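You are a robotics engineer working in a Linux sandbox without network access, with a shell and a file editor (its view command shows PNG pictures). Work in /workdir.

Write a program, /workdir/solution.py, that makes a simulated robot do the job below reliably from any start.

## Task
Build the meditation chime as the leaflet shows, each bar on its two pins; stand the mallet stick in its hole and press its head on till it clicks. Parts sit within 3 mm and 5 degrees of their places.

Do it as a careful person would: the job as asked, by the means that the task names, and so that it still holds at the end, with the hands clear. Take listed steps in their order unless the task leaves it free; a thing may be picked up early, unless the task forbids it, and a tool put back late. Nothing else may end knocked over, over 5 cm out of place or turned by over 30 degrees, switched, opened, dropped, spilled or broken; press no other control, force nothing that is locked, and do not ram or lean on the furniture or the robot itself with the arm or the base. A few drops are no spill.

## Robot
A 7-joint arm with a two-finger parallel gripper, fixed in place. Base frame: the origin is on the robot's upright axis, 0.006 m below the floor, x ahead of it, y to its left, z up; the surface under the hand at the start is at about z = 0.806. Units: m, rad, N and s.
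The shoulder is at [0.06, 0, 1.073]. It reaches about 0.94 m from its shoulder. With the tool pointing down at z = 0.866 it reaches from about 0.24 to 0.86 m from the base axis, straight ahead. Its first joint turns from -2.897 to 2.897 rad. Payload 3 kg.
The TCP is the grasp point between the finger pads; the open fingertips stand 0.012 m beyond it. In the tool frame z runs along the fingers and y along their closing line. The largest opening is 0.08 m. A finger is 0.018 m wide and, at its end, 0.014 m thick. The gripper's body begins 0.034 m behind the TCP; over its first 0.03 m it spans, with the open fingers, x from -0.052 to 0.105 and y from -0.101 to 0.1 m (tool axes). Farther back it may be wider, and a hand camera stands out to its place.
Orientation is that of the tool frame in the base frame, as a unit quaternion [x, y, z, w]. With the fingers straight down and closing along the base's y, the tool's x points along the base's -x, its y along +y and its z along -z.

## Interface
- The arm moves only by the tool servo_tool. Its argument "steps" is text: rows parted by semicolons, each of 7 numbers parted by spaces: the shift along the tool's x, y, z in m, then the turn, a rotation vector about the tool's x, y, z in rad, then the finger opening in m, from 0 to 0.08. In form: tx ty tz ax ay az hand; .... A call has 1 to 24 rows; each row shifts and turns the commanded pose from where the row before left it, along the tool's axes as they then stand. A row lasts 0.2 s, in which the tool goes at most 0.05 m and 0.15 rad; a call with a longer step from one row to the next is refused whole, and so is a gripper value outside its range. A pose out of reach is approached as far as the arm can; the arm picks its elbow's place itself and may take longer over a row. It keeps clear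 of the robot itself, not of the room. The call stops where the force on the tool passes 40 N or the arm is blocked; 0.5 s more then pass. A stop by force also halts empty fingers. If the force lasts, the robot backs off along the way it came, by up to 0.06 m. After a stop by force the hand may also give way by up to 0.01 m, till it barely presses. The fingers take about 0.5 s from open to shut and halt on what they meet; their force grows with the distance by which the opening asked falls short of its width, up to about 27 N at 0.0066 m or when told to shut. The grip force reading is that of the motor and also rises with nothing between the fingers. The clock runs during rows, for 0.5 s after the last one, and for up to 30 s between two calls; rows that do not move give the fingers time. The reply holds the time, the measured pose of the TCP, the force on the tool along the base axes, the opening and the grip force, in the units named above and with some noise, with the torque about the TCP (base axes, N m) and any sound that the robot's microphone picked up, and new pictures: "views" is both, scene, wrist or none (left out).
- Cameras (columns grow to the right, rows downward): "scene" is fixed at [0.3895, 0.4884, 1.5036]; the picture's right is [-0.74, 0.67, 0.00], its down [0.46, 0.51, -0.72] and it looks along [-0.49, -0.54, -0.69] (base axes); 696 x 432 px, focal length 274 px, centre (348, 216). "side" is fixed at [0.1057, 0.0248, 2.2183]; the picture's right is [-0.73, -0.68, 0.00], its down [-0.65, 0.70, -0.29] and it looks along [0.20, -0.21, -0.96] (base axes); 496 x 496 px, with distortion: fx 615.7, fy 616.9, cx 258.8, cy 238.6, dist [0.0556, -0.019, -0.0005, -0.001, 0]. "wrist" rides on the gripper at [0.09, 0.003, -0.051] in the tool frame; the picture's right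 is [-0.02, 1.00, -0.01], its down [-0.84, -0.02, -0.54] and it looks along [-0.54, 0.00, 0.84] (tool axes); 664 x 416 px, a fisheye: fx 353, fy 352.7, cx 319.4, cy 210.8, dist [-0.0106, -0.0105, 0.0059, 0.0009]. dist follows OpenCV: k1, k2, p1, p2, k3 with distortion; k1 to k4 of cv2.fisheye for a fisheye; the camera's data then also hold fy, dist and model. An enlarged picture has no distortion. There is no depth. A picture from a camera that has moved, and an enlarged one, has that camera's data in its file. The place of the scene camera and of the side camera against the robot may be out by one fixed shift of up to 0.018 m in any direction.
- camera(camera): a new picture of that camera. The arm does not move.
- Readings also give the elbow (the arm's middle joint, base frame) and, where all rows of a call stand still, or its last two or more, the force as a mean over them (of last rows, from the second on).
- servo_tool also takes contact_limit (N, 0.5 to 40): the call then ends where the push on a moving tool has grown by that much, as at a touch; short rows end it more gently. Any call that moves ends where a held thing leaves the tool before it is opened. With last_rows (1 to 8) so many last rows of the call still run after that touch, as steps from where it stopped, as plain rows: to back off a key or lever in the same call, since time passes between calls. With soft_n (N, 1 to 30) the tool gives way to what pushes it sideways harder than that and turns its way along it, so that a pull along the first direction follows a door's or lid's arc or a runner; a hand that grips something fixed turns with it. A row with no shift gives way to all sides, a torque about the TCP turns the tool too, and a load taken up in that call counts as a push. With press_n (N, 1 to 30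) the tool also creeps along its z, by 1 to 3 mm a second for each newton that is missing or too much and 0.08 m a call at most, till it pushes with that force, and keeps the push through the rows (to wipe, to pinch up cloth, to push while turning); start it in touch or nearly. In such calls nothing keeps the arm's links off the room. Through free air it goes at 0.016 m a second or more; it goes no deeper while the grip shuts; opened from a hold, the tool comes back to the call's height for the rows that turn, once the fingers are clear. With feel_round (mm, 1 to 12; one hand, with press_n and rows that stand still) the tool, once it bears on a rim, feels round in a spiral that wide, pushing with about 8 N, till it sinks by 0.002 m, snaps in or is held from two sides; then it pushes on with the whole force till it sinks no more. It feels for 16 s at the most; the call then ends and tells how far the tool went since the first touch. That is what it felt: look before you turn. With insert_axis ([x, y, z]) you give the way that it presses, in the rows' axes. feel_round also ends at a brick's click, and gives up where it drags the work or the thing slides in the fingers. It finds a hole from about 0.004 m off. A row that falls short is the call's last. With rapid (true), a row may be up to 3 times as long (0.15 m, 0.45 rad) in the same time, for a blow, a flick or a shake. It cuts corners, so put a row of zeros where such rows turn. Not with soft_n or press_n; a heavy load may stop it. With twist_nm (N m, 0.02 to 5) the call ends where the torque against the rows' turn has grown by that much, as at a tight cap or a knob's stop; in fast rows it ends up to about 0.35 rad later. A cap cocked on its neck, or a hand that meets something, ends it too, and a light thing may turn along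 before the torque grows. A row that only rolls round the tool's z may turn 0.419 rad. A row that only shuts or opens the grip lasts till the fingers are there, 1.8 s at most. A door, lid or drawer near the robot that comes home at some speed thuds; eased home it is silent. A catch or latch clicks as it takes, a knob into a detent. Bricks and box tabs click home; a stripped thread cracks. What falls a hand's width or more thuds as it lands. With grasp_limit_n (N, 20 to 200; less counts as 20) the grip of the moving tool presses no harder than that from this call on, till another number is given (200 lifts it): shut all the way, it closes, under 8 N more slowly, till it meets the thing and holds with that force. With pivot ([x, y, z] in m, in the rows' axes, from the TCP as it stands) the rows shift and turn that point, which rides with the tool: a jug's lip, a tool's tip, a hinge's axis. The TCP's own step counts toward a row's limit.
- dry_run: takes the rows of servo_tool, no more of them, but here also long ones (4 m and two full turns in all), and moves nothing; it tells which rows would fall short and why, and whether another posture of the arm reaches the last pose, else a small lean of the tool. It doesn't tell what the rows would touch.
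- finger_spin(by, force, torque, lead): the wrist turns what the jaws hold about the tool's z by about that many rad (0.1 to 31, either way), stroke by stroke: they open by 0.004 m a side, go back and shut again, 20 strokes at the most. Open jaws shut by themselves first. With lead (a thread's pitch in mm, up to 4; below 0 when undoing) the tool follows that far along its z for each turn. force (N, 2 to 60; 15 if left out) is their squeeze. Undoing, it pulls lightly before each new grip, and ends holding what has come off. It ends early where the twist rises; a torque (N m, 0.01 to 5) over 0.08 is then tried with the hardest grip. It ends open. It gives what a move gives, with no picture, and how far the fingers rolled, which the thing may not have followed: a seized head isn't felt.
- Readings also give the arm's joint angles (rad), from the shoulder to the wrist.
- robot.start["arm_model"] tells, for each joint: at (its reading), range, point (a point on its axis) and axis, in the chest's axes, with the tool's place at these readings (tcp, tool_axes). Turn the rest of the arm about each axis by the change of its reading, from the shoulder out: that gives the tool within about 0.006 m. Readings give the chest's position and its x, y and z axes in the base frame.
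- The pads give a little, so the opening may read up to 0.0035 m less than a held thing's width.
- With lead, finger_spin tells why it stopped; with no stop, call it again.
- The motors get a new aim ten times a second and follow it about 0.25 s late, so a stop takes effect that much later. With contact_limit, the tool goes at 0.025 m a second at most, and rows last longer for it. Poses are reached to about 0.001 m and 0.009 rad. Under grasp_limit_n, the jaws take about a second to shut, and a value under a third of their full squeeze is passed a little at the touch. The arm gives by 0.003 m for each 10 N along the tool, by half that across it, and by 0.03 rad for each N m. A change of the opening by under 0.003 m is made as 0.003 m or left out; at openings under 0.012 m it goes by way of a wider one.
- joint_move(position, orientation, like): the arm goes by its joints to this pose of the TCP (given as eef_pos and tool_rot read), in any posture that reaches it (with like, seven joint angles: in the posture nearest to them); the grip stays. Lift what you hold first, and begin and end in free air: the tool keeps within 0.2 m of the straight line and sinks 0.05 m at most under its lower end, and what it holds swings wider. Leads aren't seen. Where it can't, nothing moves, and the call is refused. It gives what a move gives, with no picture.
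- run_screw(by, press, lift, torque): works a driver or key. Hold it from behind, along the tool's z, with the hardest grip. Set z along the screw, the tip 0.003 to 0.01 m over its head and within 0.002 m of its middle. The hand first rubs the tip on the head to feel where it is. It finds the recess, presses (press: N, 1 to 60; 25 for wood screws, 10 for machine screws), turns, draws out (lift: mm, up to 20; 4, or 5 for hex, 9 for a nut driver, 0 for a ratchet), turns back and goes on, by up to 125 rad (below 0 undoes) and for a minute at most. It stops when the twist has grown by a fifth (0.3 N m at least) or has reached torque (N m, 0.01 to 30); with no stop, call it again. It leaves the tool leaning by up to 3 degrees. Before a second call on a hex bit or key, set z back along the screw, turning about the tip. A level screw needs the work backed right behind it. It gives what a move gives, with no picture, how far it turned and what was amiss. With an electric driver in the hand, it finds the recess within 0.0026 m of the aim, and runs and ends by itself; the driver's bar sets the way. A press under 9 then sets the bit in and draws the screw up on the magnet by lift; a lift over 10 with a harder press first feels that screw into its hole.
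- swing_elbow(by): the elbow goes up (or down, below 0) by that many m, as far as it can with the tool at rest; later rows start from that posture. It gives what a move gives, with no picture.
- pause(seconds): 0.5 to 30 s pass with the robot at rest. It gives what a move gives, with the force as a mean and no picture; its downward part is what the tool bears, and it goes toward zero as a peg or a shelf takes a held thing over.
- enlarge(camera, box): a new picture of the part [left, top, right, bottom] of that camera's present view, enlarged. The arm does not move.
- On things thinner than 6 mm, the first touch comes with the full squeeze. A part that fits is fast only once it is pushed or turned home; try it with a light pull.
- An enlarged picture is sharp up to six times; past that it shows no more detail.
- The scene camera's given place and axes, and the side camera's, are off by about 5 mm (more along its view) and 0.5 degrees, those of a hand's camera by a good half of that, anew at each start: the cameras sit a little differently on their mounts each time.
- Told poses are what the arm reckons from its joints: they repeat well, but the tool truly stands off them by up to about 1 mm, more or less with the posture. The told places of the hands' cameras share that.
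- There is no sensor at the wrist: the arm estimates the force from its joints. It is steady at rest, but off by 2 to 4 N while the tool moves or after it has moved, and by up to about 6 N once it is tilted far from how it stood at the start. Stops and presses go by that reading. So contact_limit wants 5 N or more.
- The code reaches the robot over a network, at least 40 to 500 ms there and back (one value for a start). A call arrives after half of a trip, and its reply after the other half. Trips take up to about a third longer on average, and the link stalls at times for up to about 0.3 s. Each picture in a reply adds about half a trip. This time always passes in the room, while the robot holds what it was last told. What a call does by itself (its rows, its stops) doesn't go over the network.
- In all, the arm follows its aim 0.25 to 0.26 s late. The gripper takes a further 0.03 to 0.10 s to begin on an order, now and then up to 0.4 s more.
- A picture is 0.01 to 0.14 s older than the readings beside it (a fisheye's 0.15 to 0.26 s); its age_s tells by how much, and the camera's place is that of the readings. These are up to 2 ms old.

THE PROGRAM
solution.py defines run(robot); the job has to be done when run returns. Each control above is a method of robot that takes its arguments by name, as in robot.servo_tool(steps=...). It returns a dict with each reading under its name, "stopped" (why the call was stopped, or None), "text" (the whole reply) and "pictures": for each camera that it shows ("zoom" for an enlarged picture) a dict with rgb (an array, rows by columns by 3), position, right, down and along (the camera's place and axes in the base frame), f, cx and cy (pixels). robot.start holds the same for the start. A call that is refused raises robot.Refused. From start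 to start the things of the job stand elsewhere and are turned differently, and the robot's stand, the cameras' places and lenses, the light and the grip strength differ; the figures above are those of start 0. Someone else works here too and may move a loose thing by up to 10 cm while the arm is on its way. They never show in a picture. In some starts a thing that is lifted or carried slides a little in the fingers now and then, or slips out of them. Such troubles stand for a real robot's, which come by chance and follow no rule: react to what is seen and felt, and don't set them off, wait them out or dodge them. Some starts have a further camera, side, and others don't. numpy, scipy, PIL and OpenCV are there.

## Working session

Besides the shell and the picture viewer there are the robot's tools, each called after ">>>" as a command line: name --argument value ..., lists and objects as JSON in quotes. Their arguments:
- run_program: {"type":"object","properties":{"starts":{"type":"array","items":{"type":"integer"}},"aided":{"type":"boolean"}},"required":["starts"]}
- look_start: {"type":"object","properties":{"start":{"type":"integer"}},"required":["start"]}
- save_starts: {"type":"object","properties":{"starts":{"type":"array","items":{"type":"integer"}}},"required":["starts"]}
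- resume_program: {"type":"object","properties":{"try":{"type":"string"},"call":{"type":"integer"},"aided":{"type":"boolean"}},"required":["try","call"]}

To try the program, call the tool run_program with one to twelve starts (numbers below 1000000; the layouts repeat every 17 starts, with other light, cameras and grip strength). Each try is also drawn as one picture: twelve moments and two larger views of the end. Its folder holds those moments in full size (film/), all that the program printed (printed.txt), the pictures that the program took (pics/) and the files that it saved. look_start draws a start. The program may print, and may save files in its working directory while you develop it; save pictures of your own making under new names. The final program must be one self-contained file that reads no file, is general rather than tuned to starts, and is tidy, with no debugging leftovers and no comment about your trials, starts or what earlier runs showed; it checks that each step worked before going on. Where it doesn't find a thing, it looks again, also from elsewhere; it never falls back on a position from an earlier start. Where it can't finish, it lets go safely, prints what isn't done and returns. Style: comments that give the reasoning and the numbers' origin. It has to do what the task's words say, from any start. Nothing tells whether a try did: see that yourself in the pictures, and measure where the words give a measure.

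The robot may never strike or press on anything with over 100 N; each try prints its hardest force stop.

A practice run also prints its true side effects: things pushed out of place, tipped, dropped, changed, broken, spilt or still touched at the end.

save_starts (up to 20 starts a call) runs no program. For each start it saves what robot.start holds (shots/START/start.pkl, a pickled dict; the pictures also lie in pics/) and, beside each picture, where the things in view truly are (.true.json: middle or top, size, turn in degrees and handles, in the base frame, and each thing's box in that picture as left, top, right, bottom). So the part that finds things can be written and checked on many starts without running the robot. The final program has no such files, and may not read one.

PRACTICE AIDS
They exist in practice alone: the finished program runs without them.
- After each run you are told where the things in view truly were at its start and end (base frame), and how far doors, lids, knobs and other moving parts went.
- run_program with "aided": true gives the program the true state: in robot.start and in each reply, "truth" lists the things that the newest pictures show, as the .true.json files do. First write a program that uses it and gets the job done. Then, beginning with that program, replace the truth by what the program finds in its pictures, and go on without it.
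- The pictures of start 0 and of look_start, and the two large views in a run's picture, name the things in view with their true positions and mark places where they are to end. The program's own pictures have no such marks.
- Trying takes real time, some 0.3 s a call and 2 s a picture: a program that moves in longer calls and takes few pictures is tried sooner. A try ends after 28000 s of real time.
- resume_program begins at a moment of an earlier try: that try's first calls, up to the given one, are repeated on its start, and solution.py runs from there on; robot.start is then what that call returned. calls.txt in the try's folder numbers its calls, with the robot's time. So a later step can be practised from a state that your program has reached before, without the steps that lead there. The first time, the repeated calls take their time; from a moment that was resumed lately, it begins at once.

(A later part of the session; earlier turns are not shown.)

```bash
cd /workdir && cat src/20_view.py
```

```text
# ---------------------------------------------------------------------------
# Measuring in the hand camera's pictures
# ---------------------------------------------------------------------------

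GAMMA = 2.2     # of the pictures' brightness scale
BLACK = 25      # added to a brightness, it keeps the grain in dark areas from counting as edges


def told_pose(picture):
    axes = np.column_stack([picture["right"], picture["down"], picture["along"]])
    return pose(picture["position"], Rotation.from_matrix(axes).as_matrix())


def lookup(image, pixels):
    return cv2.remap(image, np.float32(pixels), None, cv2.INTER_LINEAR, borderMode=cv2.BORDER_REPLICATE)


def square_grid(frame, half, cell):
    steps = np.arange(-half, half, cell)
    return carry(frame, np.stack([*np.meshgrid(steps, steps), np.zeros((len(steps),) * 2)], axis=-1))


class View:
    """An enlarged picture (it has no distortion), with the hand as it then stood."""

    def __init__(self, picture, mount_error, hand):
        self.rgb = np.ascontiguousarray(picture["rgb"], np.uint8)
        self.light = np.float32(self.rgb) ** GAMMA
        self.f = picture["f"]
        self.centre = np.array([picture["cx"], picture["cy"]]) - 0.5
        self.told = told_pose(picture)
        self.pose = self.told @ mount_error
        self.hand = hand

    @property
    def eye(self):
        return self.pose[:3, 3]

    def project(self, points):
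        local = (points - self.eye) @ self.pose[:3, :3]
        return local[..., :2] / np.maximum(local[..., 2:], MM) * self.f + self.centre

    def shows(self, points):
        """Which points fall inside the picture and beside the hand, by 15 mrad or more."""
        free = np.zeros(self.rgb.shape[:2], np.uint8)
        free[5:-5, 5:-5] = 1
        for solid in self.hand.solids[:5]:
            hull = cv2.convexHull(np.int32(self.project(carry(self.hand.pose, solid))))
            cv2.fillConvexPoly(free, hull, 0)
            cv2.polylines(free, [hull], True, 0, int(0.03 * self.f))
        pixels = np.clip(np.int32(self.project(points)), 0, np.array(free.shape[::-1]) - 1)
        return free[pixels[..., 1], pixels[..., 0]] > 0

    def on_plane(self, frame, half, cell):
        """The picture laid onto a square in a frame's xy plane, and where it is valid."""
        points = square_grid(frame, half, cell)
        cell_pixels = cell * self.f / np.linalg.norm(frame[:3, 3] - self.eye)
        smooth = cv2.GaussianBlur(self.rgb, (0, 0), max(0.4 * cell_pixels, 0.3))
        return lookup(smooth, self.project(points)), self.shows(points), points


def nearest_edges(view, points, tangents, reach, tint):
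    """For each outline point, the likeliest edge across the outline within about `reach`.

    Gives the direction across, the edge's offset along it, a weight from 0 to 1 and
    the length that a pixel covers there.
    """
    across = unit(np.cross(tangents, points - view.eye))
    along = np.cross(unit(points - view.eye), across)
    pixels = view.project(points)
    per_across, per_along = ((view.project(points + 1e-4 * way) - pixels) / 1e-4 for way in (across, along))
    pixel = 1 / np.linalg.norm(per_across, axis=1)
    reach = np.maximum(reach, 1.2 * pixel)[:, None]
    step = np.maximum(reach / 3, pixel[:, None])
    ticks = np.arange(-10, 11)
    line = pixels[:, None] + (per_across * step)[:, None] * ticks[:, None]
    light = np.mean([lookup(view.light, line + (per_along * step * k)[:, None]) for k in (-1, -0.5, 0, 0.5, 1)], axis=0)
    # Blur spreads the light evenly, so an edge is where the light changes fastest.
    # Its contrast, a difference of logarithms, is alike in light and shade.
    slope, contrast = (np.linalg.norm((profile[:, 2:] - profile[:, :-2]) @ tint, axis=2) for profile in (
        light / (light.mean(axis=1, keepdims=True) + BLACK ** GAMMA), np.log(light ** (1 / GAMMA) + BLACK)))
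    before, here, after, contrast = slope[:, :-2], slope[:, 1:-1], slope[:, 2:], contrast[:, 1:-1]
    vertex = np.clip(0.5 * (before - after) / np.minimum(before - 2 * here + after, -1e-9), -1, 1)
    offsets = (ticks[2:-2] + vertex) * step
    # Wood grain has contrasts of about 0.1, the parts' outlines of 0.3 and more.
    strength = (here > before) * (here >= after) * contrast ** 2 / (contrast ** 2 + 0.15 ** 2)
    likelihood = strength * np.exp(-0.5 * (offsets / reach) ** 2)
    best = np.arange(len(points)), likelihood.argmax(axis=1)
    return across, offsets[best], likelihood[best] ** 2 / (likelihood.sum(axis=1) + 0.01), pixel


def visible_outline(parts, view, others):
    """The parts' outline where the view can see it, in the first part's frame."""
    outlines = [part.outline(view.eye) for part in parts]
    points, tangents = (np.vstack([outline[k] for outline in outlines]) for k in (0, 1))
    shapes = np.concatenate([outline[2] + 100 * k for k, outline in enumerate(outlines)])
    local = carry(inverse(parts[0].pose), points)
    seen = view.shows(points) & (local[:, 2] > parts[0].hem)
    for part in (*parts, *others):
        seen[seen] = ~part.hides(points[seen], view.eye)
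    return local[seen], tangents[seen] @ parts[0].pose[:3, :3], shapes[seen]


def place_parts(parts, new_pose):
    """Put the first part at a pose and take the others along."""
    for part in parts[1:]:
        offset = difference(parts[0].pose, part.pose)
        part.pose = new_pose @ pose(offset[:3], offset[3:])
    parts[0].pose = new_pose


def support(parts, views, others=(), if_hidden=0.0):
    """How much of the outline lies on edges, from 0 to 1; holes and pins count like bodies."""
    shares = []
    for view in views:
        points, tangents, shapes = visible_outline(parts, view, others)
        if len(points) >= 10:
            frame, reach = parts[0].pose, (0.4 if view is views[-1] else 0.8) * MM
            weight = nearest_edges(view, carry(frame, points), tangents @ frame[:3, :3].T, reach, parts[0].tint)[2]
            shares += [(np.mean(weight[shapes == s] > 0.25), min(np.sum(shapes == s), 40))
                       for s in np.unique(shapes)]
    return float(np.average([s[0] for s in shares], weights=[s[1] for s in shares])) if shares else if_hidden


def draw_to_edges(parts, views, slack, others, reaches):
    """Move the parts, as one body, onto the edges found within ever smaller reaches (mm)."""
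    start = parts[0].pose
    # The seventh unknown is how much thinner or fatter blur and shading make a thing look.
    stiffness = 1 / (np.r_[slack, 0.2] * MM) ** 2
    for reach in np.array(reaches) * MM:
        outlines = [(view, *visible_outline(parts, view, others)[:2]) for view in views]
        frame = parts[0].pose
        for _ in range(4):
            matrix, vector = np.diag(stiffness), stiffness * np.r_[difference(frame, start), 0]
            for view, points, tangents in outlines:
                if len(points) < 10:
                    continue
                across, offset, weight, pixel = nearest_edges(
                    view, carry(frame, points), tangents @ frame[:3, :3].T, reach, parts[0].tint)
                # A round thing's outline is too short to tell its distance.
                sight = unit(points * parts[0].core - carry(inverse(frame), view.eye))
                across = np.cross(np.cross(sight, across @ frame[:3, :3]), sight)
                slopes = np.column_stack([across, np.cross(points, across), np.ones(len(points))])
                # Neighbouring points err together: a view counts as 60 free measurements.
                weight = weight * min(1, 60 / len(points)) / ((reach / 3) ** 2 + (pixel / 3) ** 2)
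                grip, pull = slopes.T @ (slopes * weight[:, None]), slopes.T @ (weight * offset)
                # The arm's reckoning shifts by some 0.4 mm between postures. The hand is where
                # the last view was taken, so the others may give by that much.
                give = grip[:, :3] @ np.linalg.inv(grip[:3, :3] + np.eye(3) / (0.4 * MM) ** 2) * (view is not views[-1])
                matrix += grip - give @ grip[:3]
                vector += pull - give @ pull[:3]
            change = np.linalg.solve(matrix, vector)
            frame = frame @ pose(change[:3], change[3:6])
        place_parts(parts, frame)


def fit(parts, views, slack, others=(), reach=3, starts=()):
    """Fit the parts to the views, from their pose and then from the other starts; gives the support.

    `slack` is how far the first part may be expected to shift (mm) and turn (mrad) along its
    own axes, `reach` how far its outline may be off (mm). A wide reach can catch an edge of
    the background, so a narrow one is tried first.
    """
    wide = [step for step in (8, 5, 3, 1.5, 0.7, 0.35) if step <= reach]
    best, best_pose = 0.0, parts[0].pose
    trials = [(best_pose, wide[-2:], 0.97)] + [(start, wide, 0.9) for start in (best_pose, *starts)]
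    for start, reaches, enough in trials:
        place_parts(parts, start)
        draw_to_edges(parts, views, slack, others, reaches)
        seen = support(parts, views, others)
        if seen > best + 0.025:
            best, best_pose = seen, parts[0].pose
        if best > enough:
            break
    place_parts(parts, best_pose)
    return best


def paint_likeness(rgb, paint):
    hue, saturation, value = cv2.split(cv2.cvtColor(np.float32(rgb / 255), cv2.COLOR_RGB2HSV))
    if paint == "white":
        return np.clip((0.4 - saturation) / 0.15, 0, 1) * np.clip((value / np.median(value) - 0.7) / 0.2, 0, 1)
    centre, play, least = paint
    off = np.degrees(wrap(np.radians(hue - centre)))
    return np.exp(-(off / play) ** 4) * np.clip((saturation - least) / 0.2 + 0.5, 0, 1)


def edge_field(rgb, tint=np.eye(3)):
    """Edge directions, squared as complex numbers so that it doesn't matter which side is darker."""
    log = np.log(np.float32(rgb) + BLACK) @ tint
    slope = (cv2.Sobel(log, -1, 1, 0) + 1j * cv2.Sobel(log, -1, 0, 1)) / 4
    return (slope ** 2).sum(axis=2) / ((abs(slope) ** 2).sum(axis=2) + 0.2 ** 2)


def peaks(score, places, count):
    """Indices of the best scores that are at least 14 mm apart."""
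    for _ in range(count):
        best = np.unravel_index(score.argmax(), score.shape)
        yield best
        score = np.where(np.linalg.norm(places - places[best], axis=2) < 14 * MM, -1, score)


def search(part, view, middle, half, lying=np.eye(4), cell=2 * MM, count=3):
    """The likeliest (score, pose) of a part whose origin is about level with `middle`.

    The outline from above is matched, in every turn, against the picture laid onto that level.
    """
    rgb, valid, places = view.on_plane(pose(middle), half, cell)
    edges = valid * edge_field(rgb, part.tint)
    paint = valid * paint_likeness(rgb, part.paint) if part.paint else None
    if part.paint and paint.sum() * cell ** 2 < (12 * MM) ** 2:
        return []

    model = copy.copy(part)
    model.pose = lying
    points, tangents, _ = model.outline(10 * UP)
    seen = ~model.hides(points, 10 * UP)
    points, normals = points[seen] @ (1, 1j, 0) / cell, unit(tangents[seen, :2]) @ (1j, -1)

    size = fft.next_fast_len(len(rgb) + int(abs(points).max()))

    def spectrum(at, values):
        stencil = np.zeros((size, size), np.complex64)
        np.add.at(stencil, (np.int32(at.imag.round()) % size, np.int32(at.real.round()) % size), values)
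        return fft.fft2(stencil).conj() / len(at)

    edges = fft.fft2(np.complex64(edges), (size, size))
    paint = fft.fft2(np.complex64(paint), (size, size)) if part.paint else None
    turns = part.turns if lying[2, 2] > 0.9 else 1
    angles = np.arange(0, 2 * np.pi / turns, 1.6 / abs(points).max()) if turns else [0.0]
    score, turn = np.full(valid.shape, -1.0), np.zeros(valid.shape)
    for angle in angles:
        spin = np.exp(1j * angle)
        match = edges * spectrum(points * spin, (normals * spin) ** 2)
        if part.paint:
            # The paint has to fill the outline, and to end soon outside it.
            inner = np.r_[points * 0.85, points * 0.4]
            outer = points * (1 + 4 / abs(points.real).max()) + 1j * points.imag * 0.8 * (turns > 0)
            match = match / 2 + paint * (spectrum(inner * spin, 1) - spectrum(outer * spin, 0.7)) / 2
        match = fft.ifft2(match).real[:len(rgb), :len(rgb)]
        turn[match > score] = angle
        score = np.maximum(score, match)
    return [(score[best], pose(places[best], (0, 0, turn[best])) @ lying) for best in peaks(score, places, count)]


def search_upright(views, middle, half, mm):
    """The likeliest (score, pose) of the standing stick, its top about level with `middle`.

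    It has no outline from above, so its two sides are looked up in the pictures themselves.
    """
    tops = square_grid(pose(middle), half, 2 * MM)
    feet = tops - UP * STICK_LENGTH * mm
    heights = np.arange(HOLDER_HEIGHT + 6, STICK_LENGTH, 10)
    score = np.zeros(feet.shape[:2])
    for view in views:
        smooth = cv2.GaussianBlur(view.rgb, (0, 0), 1)
        edges = edge_field(smooth)
        edges, grey = np.float32(np.dstack([edges.real, edges.imag])), np.log(np.float32(smooth).mean(axis=2) + BLACK)
        across = unit(np.cross(UP, feet - view.eye))
        normal = -(unit(view.project(tops) - view.project(feet)) @ (1, -1j)) ** 2
        shades = []
        for height in heights:
            axis = feet + UP * height * mm
            radius = (SLEEVE_RADIUS if height < SLEEVE_LENGTH else SHAFT_RADIUS) * mm
            sides = [(lookup(edges, view.project(axis + side * radius * across)) @ (1, 1j) * normal).real
                     for side in (-1, 1)]
            score += np.minimum(*sides) * view.shows(axis) / len(heights)
            shades.append(lookup(grey, view.project(axis)))
        # The black sleeve has to be darker than all of the wooden shaft.
        shades = np.array(shades)
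        step = shades[heights > SLEEVE_LENGTH + 10].min(axis=0) - shades[heights < SLEEVE_LENGTH - 10].max(axis=0)
        score += np.clip(step, 0, 0.5) * view.shows(feet + UP * SLEEVE_LENGTH * mm)
    return [(score[best] / len(views), pose(tops[best])) for best in peaks(score, feet, 3)]


def socket_way(head, views, others, mm):
    """The way that the head's flat faces: where the ball looks cut off, or dark for its socket.

    Nothing of that shows while it rests on the flat.
    """
    ways = unit(np.random.default_rng(0).normal(size=(2000, 3)))
    score = np.zeros(len(ways))
    for view in views:
        # One ray for each square millimetre of the ball, short of its blurred rim.
        sight = unit(head.place - view.eye)
        grid = square_grid(pose(turn=np.linalg.svd(sight[None])[2][::-1].T), HEAD_RADIUS + 6, 1)
        rgb, rays = lookup(view.rgb, view.project(head.place + grid * mm)), grid.reshape(-1, 3)
        # Shading darkens the ball toward its rim; only the socket is darker than all round it.
        red = rgb[..., 0] * (np.linalg.norm(grid, axis=2) < HEAD_RADIUS)
        plain = red > 0.8 * cv2.morphologyEx(red, cv2.MORPH_CLOSE, np.ones((11, 11)))
        plain &= paint_likeness(rgb, HEAD_PAINT) > 0.2
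        points, spread = head.place + rays * mm, (rays ** 2).sum(axis=1)
        used = (spread < (HEAD_RADIUS - 0.6) ** 2) & view.shows(points)
        used &= ~np.any([other.hides(points, view.eye) for other in others], axis=0)
        short, slant = HEAD_FLAT - ways @ rays.T, (ways @ sight)[:, None]
        cut_off = -short > abs(slant) * np.sqrt(np.maximum(HEAD_RADIUS ** 2 - spread, 0))
        socket = (slant < 0) & (spread + (short / slant) ** 2 < HEAD_FLAT ** 2 + SOCKET_RADIUS ** 2)
        score += (cut_off | socket) @ (used * (1 - 2 * plain.ravel()))
    note("socket", score.max(), np.degrees(np.arccos(-ways[score.argmax()][2])))  #dev
    return ways[score.argmax()] if score.max() > 12 else -UP


def stereo_points(first, second, middle, half):
    """Points on whatever stands on the bench, from two views side by side.

    Laid onto the bench's plane, the two pictures differ only by a shift along their
    baseline, which grows with a thing's height.
    """
    cell = 1.25 * MM
    frame = pose(middle, (0, 0, heading(second.eye - first.eye)))
    (left, left_valid, places), (right, right_valid, _) = (v.on_plane(frame, half, cell) for v in (first, second))
    right = np.uint8(np.clip(right * (left[left_valid].mean(0) / right[right_valid].mean(0)), 0, 255))
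    matcher = cv2.StereoSGBM_create(-4, 80, 5, P1=300, P2=2400, disp12MaxDiff=1, uniquenessRatio=12,
                                    speckleWindowSize=400, speckleRange=1, mode=cv2.STEREO_SGBM_MODE_HH)
    pad = ((0, 0), (80, 4), (0, 0))
    shift = matcher.compute(np.pad(left, pad), np.pad(right, pad))[:, 80:-4] / 16
    rows, columns = np.indices(shift.shape)
    left_valid, right_valid = (cv2.erode(np.uint8(v), np.ones((7, 7))) > 0 for v in (left_valid, right_valid))
    good = left_valid & right_valid[rows, np.clip(columns - np.int32(shift), 0, len(left) - 1)] & (shift > 0)
    good[1::2] = good[:, 1::2] = False
    share = shift[good] * cell / (shift[good] * cell + np.linalg.norm(second.eye - first.eye))
    return places[good] + (first.eye - places[good]) * share[:, None]


def board_points(view, middle, half, base, loads):
    """Points on the felt boards, level with `middle`, that the loads lie on, and on their rails."""
    def grown(mask, cells):
        change = cv2.dilate if cells > 0 else cv2.erode
        return change(np.uint8(mask), np.ones((2 * abs(cells) + 1,) * 2)) > 0

    rgb, valid, places = view.on_plane(pose(middle), half, 2 * MM)
    behind = [part.hides(places.reshape(-1, 3), view.eye).reshape(valid.shape) for part in (base, *loads)]
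    covered, bare = np.any(behind, axis=0) & ~behind[0], valid & ~np.any(behind, axis=0)
    # Grey felt has about a quarter of the bench's warmth, wood in shadow over a half.
    warmth = rgb @ (2.0, 0, -1)
    dark = warmth < 0.42 * np.percentile(warmth[valid], 80)
    felt = grown(grown(bare & dark, -2), 2)
    # The loads join up the patches of felt that they and the rails divide.
    patches = cv2.connectedComponents(np.uint8(felt | grown(covered, 2)))[1]
    boards = np.zeros(valid.shape, np.uint8)
    for patch in np.intersect1d(patches[covered], patches[felt]):
        cv2.fillConvexPoly(boards, cv2.convexHull(cv2.findNonZero(np.uint8(felt & (patches == patch)))), 1)
    rails = places[grown(boards, -3) & grown(bare & ~dark, -1)]
    rails += (view.eye - rails) * (RAIL_HEIGHT - BOARD_HEIGHT) * MM / (view.eye - middle)[2]
    # A wooden rim, one cell wide, runs round the felt.
    return np.vstack([places[grown(boards, 1)], rails])
```

```bash
cd /workdir && cat src/40_arm.py src/50_bench.py
```

```text
# ---------------------------------------------------------------------------
# The arm and its camera
# ---------------------------------------------------------------------------

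def tool_pose(position, yaw, pitch=0.0):
    """Fingers down, the camera looking toward yaw; a positive pitch steepens its view."""
    return pose(position, (0, 0, yaw)) @ pose(turn=(0, np.pi + pitch, 0))


def backed(tool, distance):
    return tool @ pose((0, 0, -distance))


class Arm:
    """Turns poses in the base frame into the relative rows of servo_tool."""

    def __init__(self, robot):
        self.robot = robot
        self.sounds = ""
        self.read(robot.start)
        self.aim = self.tool
        self.opening = WIDE
        model = robot.start["arm_model"]
        self.shoulder, elbow, wrist = np.add(robot.start["chest position"], model["point"])[[1, 3, 5]]
        self.wrist, self.forearm = carry(inverse(self.tool), wrist), make_forearm()
        self.length = np.linalg.norm(elbow - self.shoulder) + np.linalg.norm(wrist - elbow)
        # With the fingers down, the last joint reads the arm's bearing less the tool's yaw.
        # A lean adds to that reading, so 0.25 rad are kept in hand at both ends.
        self.mid_twist = -np.mean(model["range"][6])
        self.most_twist = np.ptp(model["range"][6]) / 2 - 0.25

    def read(self, reply):
        self.reply = reply
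        self.tool = pose(reply["eef_pos"], Rotation.from_quat(reply["tool_rot"]).as_matrix())
        self.gap = reply["finger_gap"]
        self.force = np.array(reply["force"])  #dev
        self.sounds += str(reply.get("heard", ""))

    def bearing(self, point):
        return heading(point - self.shoulder)

    def to_polar(self, tool):
        """Radius, bearing, height, yaw from the wrist's mid-range, and lean off straight down."""
        place = tool[:3, 3]
        axis = np.cross(-UP, tool[:3, 2])
        lean = unit(axis) * np.arctan2(np.linalg.norm(axis), -tool[2, 2])
        yaw = heading(pose(turn=-lean)[:3, :3] @ -tool[:3, 0])
        twist = wrap(yaw - self.bearing(place) - self.mid_twist)
        return np.r_[np.linalg.norm((place - self.shoulder)[:2]), self.bearing(place), place[2], twist, lean]

    def from_polar(self, polar):
        radius, bearing, height, twist = polar[:4]
        place = np.r_[self.shoulder[:2] + radius * np.array([np.cos(bearing), np.sin(bearing)]), height]
        return pose(place, polar[4:]) @ tool_pose((0, 0, 0), twist + bearing + self.mid_twist)

    def spare_reach(self, tool):
        """How far the arm is from straight at a pose; below 0 if it can't take that pose."""
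        radius, _, _, twist = self.to_polar(tool)[:4]
        if radius < 0.2 or abs(twist) > self.most_twist:
            return -1.0
        shoulder = carry(inverse(tool), self.shoulder)
        aside = np.linalg.norm(shoulder[:2]) - np.linalg.norm(self.wrist[:2])
        # The stated reach ends 7 mm short of the straight arm; as much again is the margin.
        return self.length - 14 * MM - np.hypot(aside, shoulder[2] - self.wrist[2])

    def forearm_room(self, tool, points):
        """How far the forearm stays from the points at a tool pose, less 15 mm for a leaning elbow."""
        wrist = hub = carry(tool, self.wrist * UP)
        for _ in range(2):
            back = self.shoulder - wrist
            rise = np.sqrt(max(self.length ** 2 - back @ back, 0)) / 2
            elbow = wrist + back / 2 + rise * unit(UP - back * back[2] / (back @ back))
            left = unit(np.cross(tool[:3, 2], elbow - hub))
            wrist = hub + np.cross(left, tool[:3, 2]) * np.linalg.norm(self.wrist[:2])
        along = unit(elbow - wrist)
        at = pose(wrist, np.column_stack([np.cross(left, along), left, along]))
        return self.forearm.distance(points, at).min(initial=1) - 15 * MM

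    def drawn_in(self, tool):
        """The pose, brought toward the robot if it is too far out."""
        polar = self.to_polar(tool)
        polar[0] -= np.clip(-1.2 * self.spare_reach(tool), 0, 0.1) * (polar[0] > 0.5)
        return self.from_polar(polar)

    def between(self, start, end, step, turn):
        """Poses on the way round the robot, turning by the side that the last joint allows."""
        first, last = self.to_polar(start), self.to_polar(end)
        change = last - first
        length = np.linalg.norm(change[:3] * (1, max(first[0], last[0]), 1))
        angle = abs(change[1] + change[3]) + np.linalg.norm(change[4:])
        count = int(max(length / step, angle / turn)) + 1
        return [self.from_polar(polar) for polar in np.linspace(first, last, count + 1)[1:]]

    def rows(self, path):
        steps = [difference(a, b) for a, b in zip([self.aim] + path, path)]
        return ";".join(" ".join(f"{x:.6f}" for x in (*step, self.opening)) for step in steps)

    def move(self, *targets, step=0.045, **options):
        """Go through the poses; False if the arm was stopped or fell short."""
        path = [self.aim]
        for target in targets:
            # A still row lets the arm, which follows 0.25 s late, catch up at each corner.
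            path += self.between(path[-1], target, step, 0.14) + [target]
        for first in range(1, len(path), MAX_ROWS):
            chunk = path[first:first + MAX_ROWS]
            self.read(self.robot.servo_tool(steps=self.rows(chunk), **options))
            if self.reply["stopped"] or "out of reach" in self.reply["text"]:
                note("move ended", str(self.reply["stopped"])[:70], difference(chunk[-1], self.tool) * 1000, self.force)  #dev
                self.aim = self.got_to([self.aim] + chunk)
                return False
            self.aim = chunk[-1]
        return True

    def got_to(self, path):
        """The arm's aim after a stop: as far along the path as the tool got, unless it left the path."""
        if "is now the measured one" in self.reply["text"]:
            return self.tool
        poses = [at for a, b in zip(path, path[1:]) for at in (a, *self.between(a, b, 0.3 * MM, 0.004))]
        gaps = [np.linalg.norm((at - self.tool) * (0.1, 0.1, 0.1, 1)) for at in poses]
        return poses[np.argmin(gaps)] if min(gaps) < 3 * MM else self.tool

    def correct_aim(self):
        """In free air poses are reached to 1 mm and 0.009 rad; beyond that the reckoned aim has drifted."""
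        target, error = self.aim, difference(self.aim, self.tool)
        if np.linalg.norm(error[:3]) > 1.8 * MM or np.linalg.norm(error[3:]) > 0.012:
            note("off aim", error * 1000)  #dev
            self.aim = self.tool
            self.move(target)

    def settle(self, target):
        """Reach a nearby pose to about half of the motors' step; False if something is in the way.

        The aim keeps the correction, so a straight move from it stays on the line.
        """
        aim = target
        for _ in range(5):
            if not self.move(aim, step=0.005, contact_limit=TOUCH):
                return False
            shift = target[:3, 3] - self.tool[:3, 3]
            turn = self.tool[:3, :3] @ difference(self.tool, target)[3:]
            shift, turn = shift * (abs(shift) > 0.55 * MM), turn * (abs(turn) > 0.0052)
            if not shift.any() and not turn.any():
                break
            aim = pose(self.aim[:3, 3] + np.clip(0.8 * shift, -MM, MM), 0.8 * turn) @ pose(turn=self.aim[:3, :3])
        note("settled", _, difference(target, self.tool) * 1000)  #dev
        return True

    def press(self, force, **options):
        """Push along the tool's z, or along insert_axis, for 2 s; the aim creeps on with it.

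        The arm gives like a spring, so a firm push is eased off again before anything else is done.
        """
        before = self.tool
        for push in [force] + [LIGHT] * (force > TOUCH):
            self.read(self.robot.servo_tool(steps=self.rows([self.aim] * 10), press_n=push, **options))
        self.aim = pose((self.tool - before)[:3, 3]) @ self.aim

    def shift(self, by, **options):
        return self.move(pose(by) @ self.aim, **options)

    def grip(self, opening):
        self.opening = float(np.clip(opening, 0, WIDE))
        self.read(self.robot.servo_tool(steps=self.rows([self.aim] * 3)))

    def raise_elbow(self):
        """The elbow creeps sideways over many moves; upright it stays away from the room."""
        bearing = self.bearing(self.tool[:3, 3])
        if abs((self.reply["elbow"] - self.shoulder) @ (-np.sin(bearing), np.cos(bearing), 0)) > 0.05:
            self.read(self.robot.swing_elbow(by=0.3))


class Camera:
    """The hand camera."""

    def __init__(self, arm):
        self.arm = arm
        self.lens = arm.robot.start["pictures"]["wrist"]
        self.size = np.array(np.shape(self.lens["rgb"])[1::-1])
        self.mount = inverse(arm.tool) @ told_pose(self.lens)
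        self.mount_error = np.eye(4)

    def enlarge(self, box):
        reply = self.arm.robot.enlarge(camera="wrist", box=[int(edge) for edge in box])
        return View(reply["pictures"]["zoom"], self.mount_error, make_hand(self.arm.gap, self.arm.tool))

    def wide_view(self):
        return self.enlarge((0, 0, *self.size))

    def view(self, point=None, share=1.0):
        """A square round a point, or round the middle; its side is a share of the picture's height."""
        side, middle = int(self.size[1] * share), self.size / 2
        if point is not None:
            ray = unit(carry(inverse(self.arm.tool @ self.mount), point))
            middle = unit(ray[:2]) * np.arccos(ray[2]) * self.lens["f"] + (self.lens["cx"], self.lens["cy"])
        corner = np.int32(np.clip(middle - side / 2, 0, self.size - side))
        return self.enlarge((*corner, *(corner + side)))

    def stance(self, point, height, yaw, pitch):
        """The tool pose from which the camera, that high above a point, looks at it."""
        tool = tool_pose((0, 0, 0), yaw, pitch)
        camera = tool @ self.mount
        return pose(point - carry(camera, (0, 0, -height / camera[2, 2]))) @ tool


# ---------------------------------------------------------------------------
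# What lies where, and how the hand gets about without touching it
# ---------------------------------------------------------------------------

class Setback(Exception):
    """A step didn't work out."""


class Blocked(Setback):
    """The hand didn't get where it was going."""


# How far a pose may be off before a fit: three shifts in mm, three turns in mrad.
ON_THE_LEVEL = (5, 5, 1, 2, 2, 30)
AS_IT_LAY = (5, 5, 4, 20, 20, 50)
ANYHOW = (15, 15, 15, 300, 300, 100)

# A right fit has 0.8 to 1 of its outline on edges, less in shade; a wrong one about 0.4.
SEEN = 0.6


class Bench:
    def __init__(self, robot):
        self.arm = Arm(robot)
        self.camera = Camera(self.arm)
        self.base = make_base()
        self.bridges = [make_bridge(), make_bridge()]
        self.bars = [make_bar(number, colour) for number, colour in enumerate(BAR_PAINTS)]
        self.stick, self.head = make_stick(), make_head()
        self.parts = [self.base, *self.bridges, *self.bars, self.stick, self.head]
        self.built = [self.base]
        self.held, self.in_hand = None, None            # the part in the fingers, and its pose there
        self.lost_at = collections.defaultdict(list)    # where parts went missing
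        self.snags = []                                 # tool poses that turned out to be blocked
        self.bump_height = 0.0                          # the highest that the hand has met something unmapped
        self.mm = MM                                    # one model millimetre at this kit's size
        self.level = BENCH_GUESS
        self.clutter = np.zeros((0, 3))                 # points on tall things that aren't parts
        self.boards = np.zeros((0, 3))                  # points on the boards and rails

    def others(self, *parts):
        return [part for part in self.parts if part.pose is not None and part not in parts]

    # -- getting about --

    def obstacles(self, *without):
        return np.vstack([self.clutter] + [part.skin() for part in self.others(*without)])

    def room(self, tools, points):
        """The least distance of the forearm, the hand and its load from the points, over some tool poses."""
        hand = make_hand(WIDE, np.eye(4))
        movers = [(hand, hand.pose)] + [(self.held, self.in_hand)] * (self.held is not None)
        return min(*(part.distance(points, tool @ offset).min(initial=1) for tool in tools for part, offset in movers),
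                   *(self.arm.forearm_room(tool, points) for tool in tools))

    def move(self, *targets, **options):
        """Move the arm and keep track of its load; False if it was stopped."""
        arrived = self.arm.move(*targets, **options)
        self.track_load()
        return arrived

    def track_load(self):
        if self.held:
            self.held.pose = self.arm.tool @ self.in_hand
            # The thinnest part is 8 mm thick, and the opening reads 3.5 mm short at most.
            if self.arm.gap < 3.5 * MM:
                lost, self.held = self.held, None
                self.lose(lost)
                raise Setback(f"the {lost.name} slipped out of the fingers")

    def travel(self, target):
        """Go up, across and down, no higher than it takes to clear everything by 15 mm."""
        self.arm.raise_elbow()
        ends, points = (self.arm.aim, target), self.obstacles(self.held)
        for height in max(self.bump_height + 0.05, *(end[2, 3] for end in ends)) + np.arange(0, 0.25, 0.025):
            way = [self.arm.drawn_in(raised(end, height - end[2, 3])) for end in ends]
            if self.room(self.arm.between(*way, 0.02, 0.15), points) > 15 * MM:
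                break
        note("travel at", (height - self.level) * 1000)  #dev
        if not self.move(*way, target):
            if self.arm.reply["stopped"]:
                self.bump_height = max(self.bump_height, self.arm.tool[2, 3])
            raise Blocked("the arm was stopped on its way")
        self.arm.correct_aim()

    def stand_over(self, point, height, turn=0.0, pitch=0.25):
        """Aim the camera at a point, as nearly from the given side and slant as there is room."""
        points = self.obstacles(self.held)
        for higher, yaw, slant in itertools.product((0, 0.06, 0.12), (turn, turn / 2, 0), (0, 0.15, 0.3, 0.45, 0.6)):
            tool = self.camera.stance(point, height + higher, self.arm.bearing(point) + yaw, pitch - slant)
            if self.arm.spare_reach(tool) > 0.02 and self.room([tool], points) > 20 * MM:
                self.travel(tool)
                return True
        return False

    def three_views(self):
        """Views from here, from 5 cm aside and from 5 cm farther in or out."""
        polar = self.arm.to_polar(self.arm.aim)
        views = [self.camera.view()]
        for change in ((0, 0.05 / polar[0]), (np.copysign(0.05, 0.3 - polar[0]), 0)):
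            place = self.arm.from_polar(polar + np.pad(change, (0, 5)))[:3, 3]
            self.move(pose(place, self.arm.aim[:3, :3]))
            views.append(self.camera.view())
        return views

    def views_round(self, part):
        """Close views from several sides; together they fix its height and tilt, which one view can't."""
        share, turns = 1.0 if part.turns else 0.6, (3.0, 0.9, -0.9)[part is not self.head:]
        return [self.camera.view(part.middle, share) for turn in turns
                if self.stand_over(part.middle, 0.19, turn, -0.15) and self.in_sight(part.middle)]

    def in_sight(self, point):
        sight = unit((self.arm.tool @ self.camera.mount)[:3, 3] - point)
        return np.sum(np.linalg.norm(np.cross(self.clutter - point, sight), axis=1) < 20 * MM) < 5

    # -- the base, the kit's size and the camera's mount --

    def resize(self, factor):
        self.mm *= factor
        for part in self.parts:
            part.resize(self.mm / MM)

    def sight_base(self, view, middle, half):
        """Find the base in one view. A kit of another size looks nearer or farther there."""
        starts = [pose((found[:3, 3] - view.eye) * farther) @ found
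                  for _, found in search(self.base, view, middle, half, cell=4 * MM)
                  for farther in (0, -0.04, 0.04, -0.08)]
        self.base.pose = starts[0]
        return fit([self.base], [view], (20, 20, 30, 15, 15, 60), reach=8, starts=starts[1:])

    def find_base(self):
        """Look round from the start's height, which is clear of everything on the bench."""
        height = max(self.arm.tool[2, 3], self.level + 0.33)
        for bearing in (0.2, -0.5, 0.9, -1.2, 1.6, -1.9):
            self.travel(self.arm.from_polar(np.r_[0.38, bearing, height, -self.arm.mid_twist, 0, 0, 0]))
            middle = np.r_[self.arm.tool[:2, 3], self.level + BASE_HEIGHT * self.mm]
            for _, found in search(self.base, self.camera.wide_view(), middle, 0.55, cell=4 * MM, count=1):
                if self.stand_over(found[:3, 3], 0.36):
                    view = self.camera.view()
                    seen = self.sight_base(view, found[:3, 3], 0.3)
                    note("base", _, seen)  #dev
                    if seen > 0.7:
                        return view
                    self.base.pose = None
        raise Setback("the base wasn't found")

    def calibrate(self):
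        """Find the base's pose, its size and the mount error that agree with views from all sides."""
        sightings = [(self.find_base(), self.base.pose)]
        self.agree(sightings)
        for turn, pitch, height in ((-1.6, -0.1, 0.24), (-0.5, 0.55, 0.3), (0.3, -0.15, 0.23),
                                    (1.5, 0.45, 0.3), (3.0, 0.0, 0.25)):
            known = self.base.pose
            if self.stand_over(known[:3, 3], height, turn, pitch):
                view = self.camera.view()
                seen = self.sight_base(view, known[:3, 3], 0.26)
                note("calibration view", seen)  #dev
                if seen > 0.7:
                    sightings.append((view, self.base.pose))
            self.base.pose = known
            self.agree(sightings)
        if len(sightings) < 3:
            raise Setback("the base couldn't be measured")
        self.touch_base()

    def touch_base(self):
        """The views tell least how far up the fingers the camera sits; a touch on the base tells that."""
        spot = carry(self.base.pose, (0, 40 * self.mm, 0))
        touch = backed(tool_pose(spot, self.arm.bearing(spot)), FINGERTIP)
        self.arm.opening = 0
        self.travel(raised(touch, 0.015))
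        if not self.move(raised(touch, -6 * MM), step=CREEP, contact_limit=TOUCH):
            note("touch base", (self.arm.tool - touch)[:3, 3] * 1000, self.arm.force)  #dev
            self.arm.press(LIGHT)
            error = np.clip(self.arm.tool[2, 3] - touch[2, 3], -3 * MM, 3 * MM)
            note("touch base", error * 1000, self.arm.force)  #dev
            camera = self.camera
            camera.mount_error = pose(-error * camera.mount[2, :3]) @ camera.mount_error
            self.base.pose, self.level = raised(self.base.pose, error), self.level + error
        self.move(raised(touch, 0.03))
        note("after press", difference(self.arm.aim, self.arm.tool) * 1000)  #dev
        self.arm.opening = WIDE

    def agree(self, sightings):
        start = levelled(self.base.pose, self.base.place[2])
        corners = self.base.solids[0][:4] * 0.8

        def misfit(x):
            base, size, mount_error = start @ pose(x[:3], (0, 0, x[3])), 1 + x[4], pose(x[5:8], x[8:])
            # The mount is good to 3 mm and 5 mrad, the guessed height to 10 mm, a view to 0.3 mm.
            errors = [x[5:8] / (3 * MM), x[8:] / 0.005,
                      [(base[2, 3] - BASE_HEIGHT * self.mm * size - BENCH_GUESS) / (10 * MM)]]
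            for view, seen_at in sightings:
                seen = carry(inverse(view.pose) @ seen_at, corners)
                reckoned = carry(inverse(view.told @ mount_error) @ base, corners * size)
                errors.append(np.cross(unit(seen), reckoned).ravel() / (0.3 * MM * size))
            return np.concatenate(errors)

        x = least_squares(misfit, np.zeros(11), x_scale=MM, loss="soft_l1", f_scale=2).x
        self.base.pose = start @ pose(x[:3], (0, 0, x[3]))
        self.camera.mount_error = pose(x[5:8], x[8:])
        self.resize(1 + x[4])
        # A sighting of the resized base lies as much farther along its line of sight.
        sightings[:] = [(view, pose((at[:3, 3] - view.eye) * x[4]) @ at) for view, at in sightings]
        self.level = self.base.place[2] - BASE_HEIGHT * self.mm
        note("agree", len(sightings), "size", self.mm * 1e6, "level", self.level * 1000, "mount", x[5:] * 1000, "base", self.base.place * 1000)  #dev

    def fit_chime(self, views, **options):
        """Fit the base and all that is built on it. It starts level each time, so errors don't add up."""
        place_parts(self.built, levelled(self.base.pose, self.level + BASE_HEIGHT * self.mm))
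        return fit(self.built, views, ON_THE_LEVEL, self.others(*self.built), **options)

    def seek_base(self):
        """Find the base again after it has been moved, with all that is built on it."""
        known = self.base.pose
        for turn in (0, 1.5, -1.5):
            if self.stand_over(known[:3, 3], 0.36, turn):
                view = self.camera.view()
                # Bars may hide the marks that tell its two ends apart.
                starts = [found @ pose(turn=(0, 0, half_turn)) for half_turn in (0, np.pi)
                          for _, found in search(self.base, view, known[:3, 3], 0.3, cell=3 * MM)]
                if self.fit_chime([view], reach=8, starts=starts) > 0.7:
                    return
                place_parts(self.built, known)
        raise Setback("the base wasn't found")

    # -- the loose parts --

    def behind(self):
        """The direction across the base, away from the robot and the bench's front edge."""
        across = self.base.pose[:3, 1]
        return across * np.sign((self.base.place - self.arm.shoulder) @ across)

    def stations(self):
        """Places to look at: the parts are laid out up to 0.45 m beside the base and 0.3 m behind it."""
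        return [carry(self.base.pose, (x, 0, -BASE_HEIGHT * self.mm)) + y * self.behind()
                for x, y in ((0.33, 0.0), (0.2, 0.17), (-0.05, 0.19), (-0.3, 0.2), (-0.33, -0.02))]

    def survey(self):
        self.calibrate()
        looks = [(station, self.three_views()) for station in self.stations() if self.stand_over(station, 0.36)]
        for part in (*self.bars, *self.bridges, self.stick, self.head):
            self.spot(part, looks)
        self.map_clutter(looks)
        self.map_boards(looks)

    def map_boards(self, looks):
        loads = self.others(self.base, self.stick, self.head)
        cloud = np.vstack([board_points(views[0], station + UP * BOARD_HEIGHT * self.mm, 0.28, self.base, loads)
                           for station, views in looks])
        # Set 3 mm low, the points don't count against fingertips that stop just over them.
        self.boards = cloud[np.unique((cloud / (4 * MM)).round(), axis=0, return_index=True)[1]] - UP * 3 * MM

    def map_clutter(self, looks):
        clouds = [self.clutter]
        for station, (first, *partners) in looks:
            one, other = (stereo_points(first, partner, station, 0.32) for partner in partners)
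            # Wood grain makes false points along one baseline, but not the same along both.
            if len(one) and len(other):
                clouds.append(one[cKDTree(other).query(one)[0] < 4 * MM])
        cloud = np.unique((np.vstack(clouds) / (4 * MM)).round(), axis=0) * 4 * MM
        cloud = cloud[cloud[:, 2] > self.level + 12 * MM]
        for part in self.others():
            cloud = cloud[part.distance(cloud) > 20 * MM]
        # A surface has some 25 points within 12 mm of each; stray points have few.
        cloud = cloud[cKDTree(cloud).query(cloud, 12)[0][:, -1] < 12 * MM]
        # Low points are told from the bench too poorly, but for those at the foot of something tall.
        self.clutter = cloud[cKDTree(cloud[cloud[:, 2] > self.level + 30 * MM]).query(cloud)[0] < 25 * MM]

    def rests(self, part, fallen):
        """The heights over the bench and the attitudes at which to search for a part's origin."""
        floors = [RAIL_HEIGHT if part in self.bars else BOARD_HEIGHT if part in self.bridges else BOARD_HEIGHT / 2]
        attitudes = [np.eye(4)]
        if fallen:
            floors = [BOARD_HEIGHT / 2, RAIL_HEIGHT, BASE_HEIGHT, BASE_HEIGHT + BRIDGE_HEIGHT + BAR_THICKNESS]
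            attitudes += [pose(turn=(np.pi / 2, 0, 0))] * (part is not self.head)
        return [(floor * self.mm - carry(lying, part.corners)[:, 2].min(), lying)
                for floor, lying in itertools.product(floors, attitudes)]

    def leanings(self, part):
        """Poses from which to fit a part that may lean on something."""
        if part is self.head or part is self.stick and part.pose[2, 2] > 0.9:
            return []
        length = np.eye(3)[part.extent.argmax()]
        across = unit(np.cross(part.pose[2, :3], length))
        return [part.turned(pitch * across) @ inverse(part.pose) @ part.turned(roll * length)
                for pitch in both_ways(0.22, 0.45) for roll in both_ways(*[0.5] * bool(part.turns))][1:]

    def lose(self, part):
        self.lost_at[part].append(part.middle)
        part.pose = None

    def seek(self, part):
        """Look for a lost part round where it was last, then all over the bench."""
        self.arm.opening = WIDE
        last = (self.lost_at[part] or [self.base.place])[-1]
        for place in sorted((last, self.base.place, *self.stations()), key=lambda place: np.linalg.norm(place - last)):
            station = np.r_[place[:2], self.level]
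            if not self.stand_over(station, 0.3):
                continue
            views = self.three_views()
            # Whatever moved this part may have moved its neighbours.
            moved = [other for other in self.others(*self.built) if np.linalg.norm(other.middle - station) < 0.15
                     and support([other], views, self.others(other), if_hidden=1.0) < 0.4]
            for other in moved:
                self.lose(other)
            for sought in (*moved, part):
                if not self.spot(sought, [(station, views)], least=1.25):
                    self.spot(sought, [(station, views)], fallen=True)
            if part.pose is not None:
                return
        raise Setback(f"the {part.name} wasn't found")

    def matches(self, part, looks, fallen):
        for (station, views), (height, lying) in itertools.product(looks, self.rests(part, fallen)):
            middle = np.r_[station[:2], self.level + height]
            if part is self.stick and lying[2, 2] > 0.9:
                found = search_upright(views, middle, 0.2, self.mm)
            else:
                found = search(part, views[0], middle, 0.28, lying, count=3 if part.turns else 8)
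            yield from ((score, at, views) for score, at in found)

    def spot(self, part, looks, fallen=False, least=1.0):
        """Set the part's pose to its best match in the looks; False if none is good enough.

        Support and half the score add up to 1.1 to 1.4 for the right thing, to 0.9 for look-alikes.
        """
        others, best = self.others(part), None
        matches = [match for match in self.matches(part, looks, fallen)
                   if all(other.distance(carry(match[1], [part.centre]))[0] > 0 for other in others)]
        for score, part.pose, views in sorted(matches, key=lambda match: -match[0])[:8 if fallen else 5]:
            if fallen:
                seen = fit([part], views, self.allowed(part, ANYHOW), others, 8, self.leanings(part))
            else:
                seen = fit([part], views, self.allowed(part, np.multiply(AS_IT_LAY, 2)), others)
            note("   ", part.name, score, seen, carry(inverse(self.base.pose), part.middle) * 1000, part.pose[2, :3] * 10)  #dev
            # A part's picture in the leaflet fits only if it is sunk into the bench.
            if seen + score / 2 > least and part.bottom > self.level - 6 * MM:
                least, best = seen + score / 2, part.pose
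                if seen > 0.95:
                    break
        part.pose = best
        note("spotted", part.name, least, best is not None and truth_error(part))  #dev
        return best is not None

    def allowed(self, part, slack):
        """A ball's outline doesn't show its turns."""
        return (*slack[:3], 0.1, 0.1, 0.1) if part is self.head else slack
```

```bash
cd /workdir && cat src/60_grasp.py
```

```text
# ---------------------------------------------------------------------------
# Choosing a grasp. Costs are in points: 1 is about 4 mm off a bar's middle or 2 degrees
# of lean, 12 is a likely touch. The grasps of a part come cheapest first.
# ---------------------------------------------------------------------------

Grasp = collections.namedtuple("Grasp", "cost hold width opening")  # hold: the tool in the part's frame
Slide = collections.namedtuple("Slide", "touch way")                # the tool on the part, and its shift
HOPELESS = 60       # the cost of being some 3 mm inside something


def closeness(gap, wanted):
    return 12 * (max(0, 1 - gap / wanted) + max(0, -gap))


def by_fingertips(tip, yaw, pitch=0.0):
    """The tool pose with the middle between the fingertips at a point."""
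    return backed(tool_pose(tip, yaw, pitch), FINGERTIP)


def fingertips(opening, thickness=14.3):
    """The outer corners of the fingertips in the tool frame."""
    return plate(-9, 9, -opening / 2 / MM - thickness, opening / 2 / MM + thickness, 12) * MM


def withdrawn(tool, height):
    """The way out of a grasp: along the fingers for the first 2 cm, then straight up."""
    return raised(backed(tool, min(height, 0.02) / max(-tool[2, 2], 0.65)), max(height - 0.02, 0))


def off_the_floor(hold, opening, part):
    """The hold, raised till the fingertips just clear what the part lies on."""
    lowest = carry(part.pose @ hold, fingertips(opening))[:, 2].min()
    return pose(part.pose[2, :3] * max(0, part.bottom + 0.7 * MM - lowest)) @ hold


def beam_grasps(part, depth):
    """Across a bar or a bridge, best at the middle, where its weight doesn't turn it."""
    slope = np.arctan2(part.pose[2, 1], part.pose[2, 2])
    quarters = round(slope / (np.pi / 2))
    length, width, height = part.extent[[0, 2, 1] if quarters % 2 else [0, 1, 2]]
    body = pose(part.centre, (-quarters * np.pi / 2, 0, 0))
    # The pads turn a part square only from a small roll; one that leans is also tried level.
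    rolls = np.array([0, 1, -1, 2, -2]) * min(height / width, 1) / 6.5
    level = quarters * np.pi / 2 - slope
    rolls = np.r_[rolls, level + rolls[:3]] if abs(level) > rolls.max() else rolls
    # The spare opening, and how far off the middle: a finger may have to pass close to one side.
    plays = ((14, 0), (8, 0), (5, 0), (10, 3), (10, -3), (10, 4), (10, -4))
    options = itertools.product(both_ways(0.125, 0.25, 0.4), (0, np.pi), both_ways(0.15, 0.3, 0.5, 0.75), rolls, plays)
    costed = [(abs(along) * length / MM / 4 + 30 * abs(pitch) + 45 * abs(roll) + 12 / (play / 2 - abs(aside)),
               along, yaw, pitch, roll, play, aside) for along, yaw, pitch, roll, (play, aside) in options]
    for cost, along, yaw, pitch, roll, play, aside in sorted(costed):
        opening = width + play * MM + abs(roll) * depth
        tip = (along * length, aside * MM, height / 2 - depth - abs(roll) * width / 2)
        hold = off_the_floor(body @ pose(turn=(roll, 0, 0)) @ by_fingertips(tip, yaw, pitch), opening, part)
        bite = height / 2 - carry(inverse(body) @ hold, fingertips(width, 0))[:, 2]
        if min(bite[:2].max(), bite[2:].max()) > depth / 2:
            yield Grasp(cost, hold, width, opening)


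def point_grasps(part, point, width, yaws, plays):
    """With a point of the part where the pads' grooves cross, 8 mm from their tips.

    The hand stays nearly level along its closing line and leans by 0.9 rad at most.
    """
    options = itertools.product(yaws, np.arange(-31, 32) * 0.1, plays)
    costed = [(30 * abs(pitch) + 8 / (play / 2 - abs(aside)) + abs(aside) / 2, yaw, pitch, play, aside)
              for yaw, pitch, (play, aside) in options]
    for cost, yaw, pitch, play, aside in sorted(costed):
        hold = by_fingertips(point, yaw, pitch) @ pose((0, aside * MM, 8 * MM))
        _, across, down = part.pose[2, :3] @ hold[:3, :3]
        if abs(across) < 0.15 and -down > np.cos(0.91):
            yield Grasp(cost, off_the_floor(hold, width + play * MM, part), width, width + play * MM)


class Planner:
    """Weighs tool poses by the room for the hand there and by the arm's reach."""

    def __init__(self, bench, part):
        self.bench, self.arm, self.part = bench, bench.arm, part
        self.skins = np.vstack([bench.boards] + [other.skin() for other in bench.others(part)])
        self.coarse = np.vstack([self.skins, bench.clutter])[::5]
        self.body = make_hand(0, None, fingers=False)
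        self.fingers = functools.lru_cache(None)(lambda opening: make_hand(opening, None, body=False))

    def strain(self, tool):
        """The cost of a nearly straight arm, which is inexact, of a far turn, and of a pose like a blocked one."""
        spare = self.arm.spare_reach(tool)
        turn = self.arm.to_polar(tool)[3] - self.arm.to_polar(self.arm.aim)[3]
        unlike = [np.linalg.norm(difference(snag, tool) * (50, 50, 50, 3, 3, 1)) for snag in self.bench.snags]
        return np.inf if spare < 0 else max(0, 30 - spare / MM) / 2 + abs(turn) / 4 + 12 * np.exp(-np.square(unlike)).sum()

    def cost(self, tool, opening, limit=np.inf):
        """The strain, and the cost of coming close to things on the way in; counted only up to a limit."""
        cost = self.strain(tool)
        # The bench is known to 2 mm, but unmapped things up to 25 mm high may lie on it.
        lowest = carry(tool, self.body.corners)[:, 2].min()
        cost += np.maximum(0, np.array([25, 2]) - (lowest - self.bench.level) / MM) @ (0.4, 10)
        if cost >= limit:
            return cost
        apart = abs(self.skins[:, 0] - tool[0, 3]), abs(self.skins[:, 1] - tool[1, 3])
        tall = self.skins[(np.maximum(*apart) < 0.17) & (self.skins[:, 2] > lowest - 0.01)]
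        close, clutter = self.skins[np.maximum(*apart) < 0.06], self.bench.clutter
        # Modelled parts are known to 1 or 2 mm. The clutter's points scatter by 5 mm, so several
        # have to agree, and they leave out blank patches, so they count double.
        for piece, points, wanted in ((self.fingers(opening), close, 2), (self.body, tall, 6),
                                      (self.body, clutter, 24), (self.fingers(opening), clutter, 10)):
            if cost < limit and len(points):
                gaps = np.min([piece.distance(points, withdrawn(tool, up)) for up in (0, 0.02, 0.06)], axis=0)
                gap = (np.sort(gaps)[:8].mean() if points is clutter else gaps.min()) / MM
                cost += closeness(gap, wanted) * (2 if points is clutter else 1)
        return cost if cost >= limit else cost + closeness(self.arm.forearm_room(tool, self.coarse) / MM, 15)

    def rubbing(self, at):
        """The cost of the part itself running into things at a pose."""
        return 4 * max(0, -self.part.distance(np.vstack([self.skins, self.bench.clutter]), at).min() / MM)

    def best_grasp(self, at, grasps, least):
        best = None
        for grasp in itertools.takewhile(lambda grasp: grasp.cost < least, grasps):
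            tool = at @ grasp.hold
            cost = grasp.cost + self.cost(tool, grasp.opening, least - grasp.cost)
            if cost < least:
                # The last look before the grasp shouldn't be barred by the chime.
                eye = (withdrawn(tool, 0.03) @ self.bench.camera.mount)[:3, 3]
                cost += 6 * any(other.hides(carry(at, [self.part.centre]), eye)[0] for other in self.bench.built)
            if cost < least:
                least, best = cost, grasp
        return least, best

    def best_slide(self, way, least):
        """How to set the shut fingertips on the part to draw it along that way."""
        part, best = self.part, None
        steps = [pose(way * share) for share in np.linspace(0, 1, int(np.linalg.norm(way) / 0.03) + 2)]
        rubbing = max(self.rubbing(step @ part.pose) for step in steps) - self.rubbing(part.pose)
        # Turned a quarter, the tips wouldn't fit between a bridge's pins.
        yaws = np.arange(0, 6, np.pi / 2 if part in self.bench.bars else np.pi) + heading(part.pose[:3, 0])
        for pitch, aside, yaw in itertools.product(both_ways(0.3), both_ways(4), yaws):
            touch = by_fingertips(part.top + part.pose[:3, 1] * (1, 1, 0) * aside * MM, yaw, pitch)
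            cost = rubbing + 20 * abs(pitch) + abs(aside) / 4
            if cost < least and cost + self.cost(touch, 0, least - cost) < least:
                cost += max(self.cost(step @ touch, 0, least - cost) for step in steps)
                if cost < least:
                    least, best = cost, Slide(touch, way)
        return least, best

    def plan(self, grasps):
        """The cheapest grasp, and the slide that has to make room for it first, if any."""
        part, slide = self.part, None
        grasps, spares = itertools.tee(grasps)
        least, best = self.best_grasp(part.pose, grasps, np.inf)
        # A ball would roll, the stick fall, and a part with a peg through it take the base along.
        slides = part.turns and self.rubbing(part.pose) < 10
        plain = [grasp for grasp in itertools.takewhile(lambda grasp: grasp.cost < min(least, 30), spares)
                 if np.isclose(grasp.opening - grasp.width, 14 * MM)]
        shifts = itertools.product(both_ways(25, 50, 75, 100, 130), both_ways(6, 10, 15, 25, 40))
        for effort, along, aside in sorted((6 + abs(along) / 6 + abs(aside) / 4, along, aside) for along, aside in shifts)[1:]:
            way = carry(pose(turn=(0, 0, heading(part.pose[:3, 0]))), (along * MM, aside * MM, 0))
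            # The bench ends not far in front of the base.
            if slides and effort < least and way @ self.bench.behind() > -30 * MM:
                cost, grasp = self.best_grasp(pose(way) @ part.pose, plain, least - effort)
                extra, found = self.best_slide(way, least - effort - cost) if grasp else (0, None)
                if found:
                    least, best, slide = effort + cost + extra, grasp, found
        if best is None:
            raise Setback(f"the {part.name} is out of reach")
        note("plan", least, best.cost, best.hold[:3, 3] * 1000, best.hold[:3, 2] * 57.3, self.arm.to_polar(part.pose @ best.hold)[3] * 57.3, best.opening * 1000, *(("DRAG", slide.way @ part.pose[:3, :3] * 1000) if slide else ()))  #dev
        return best, slide
```

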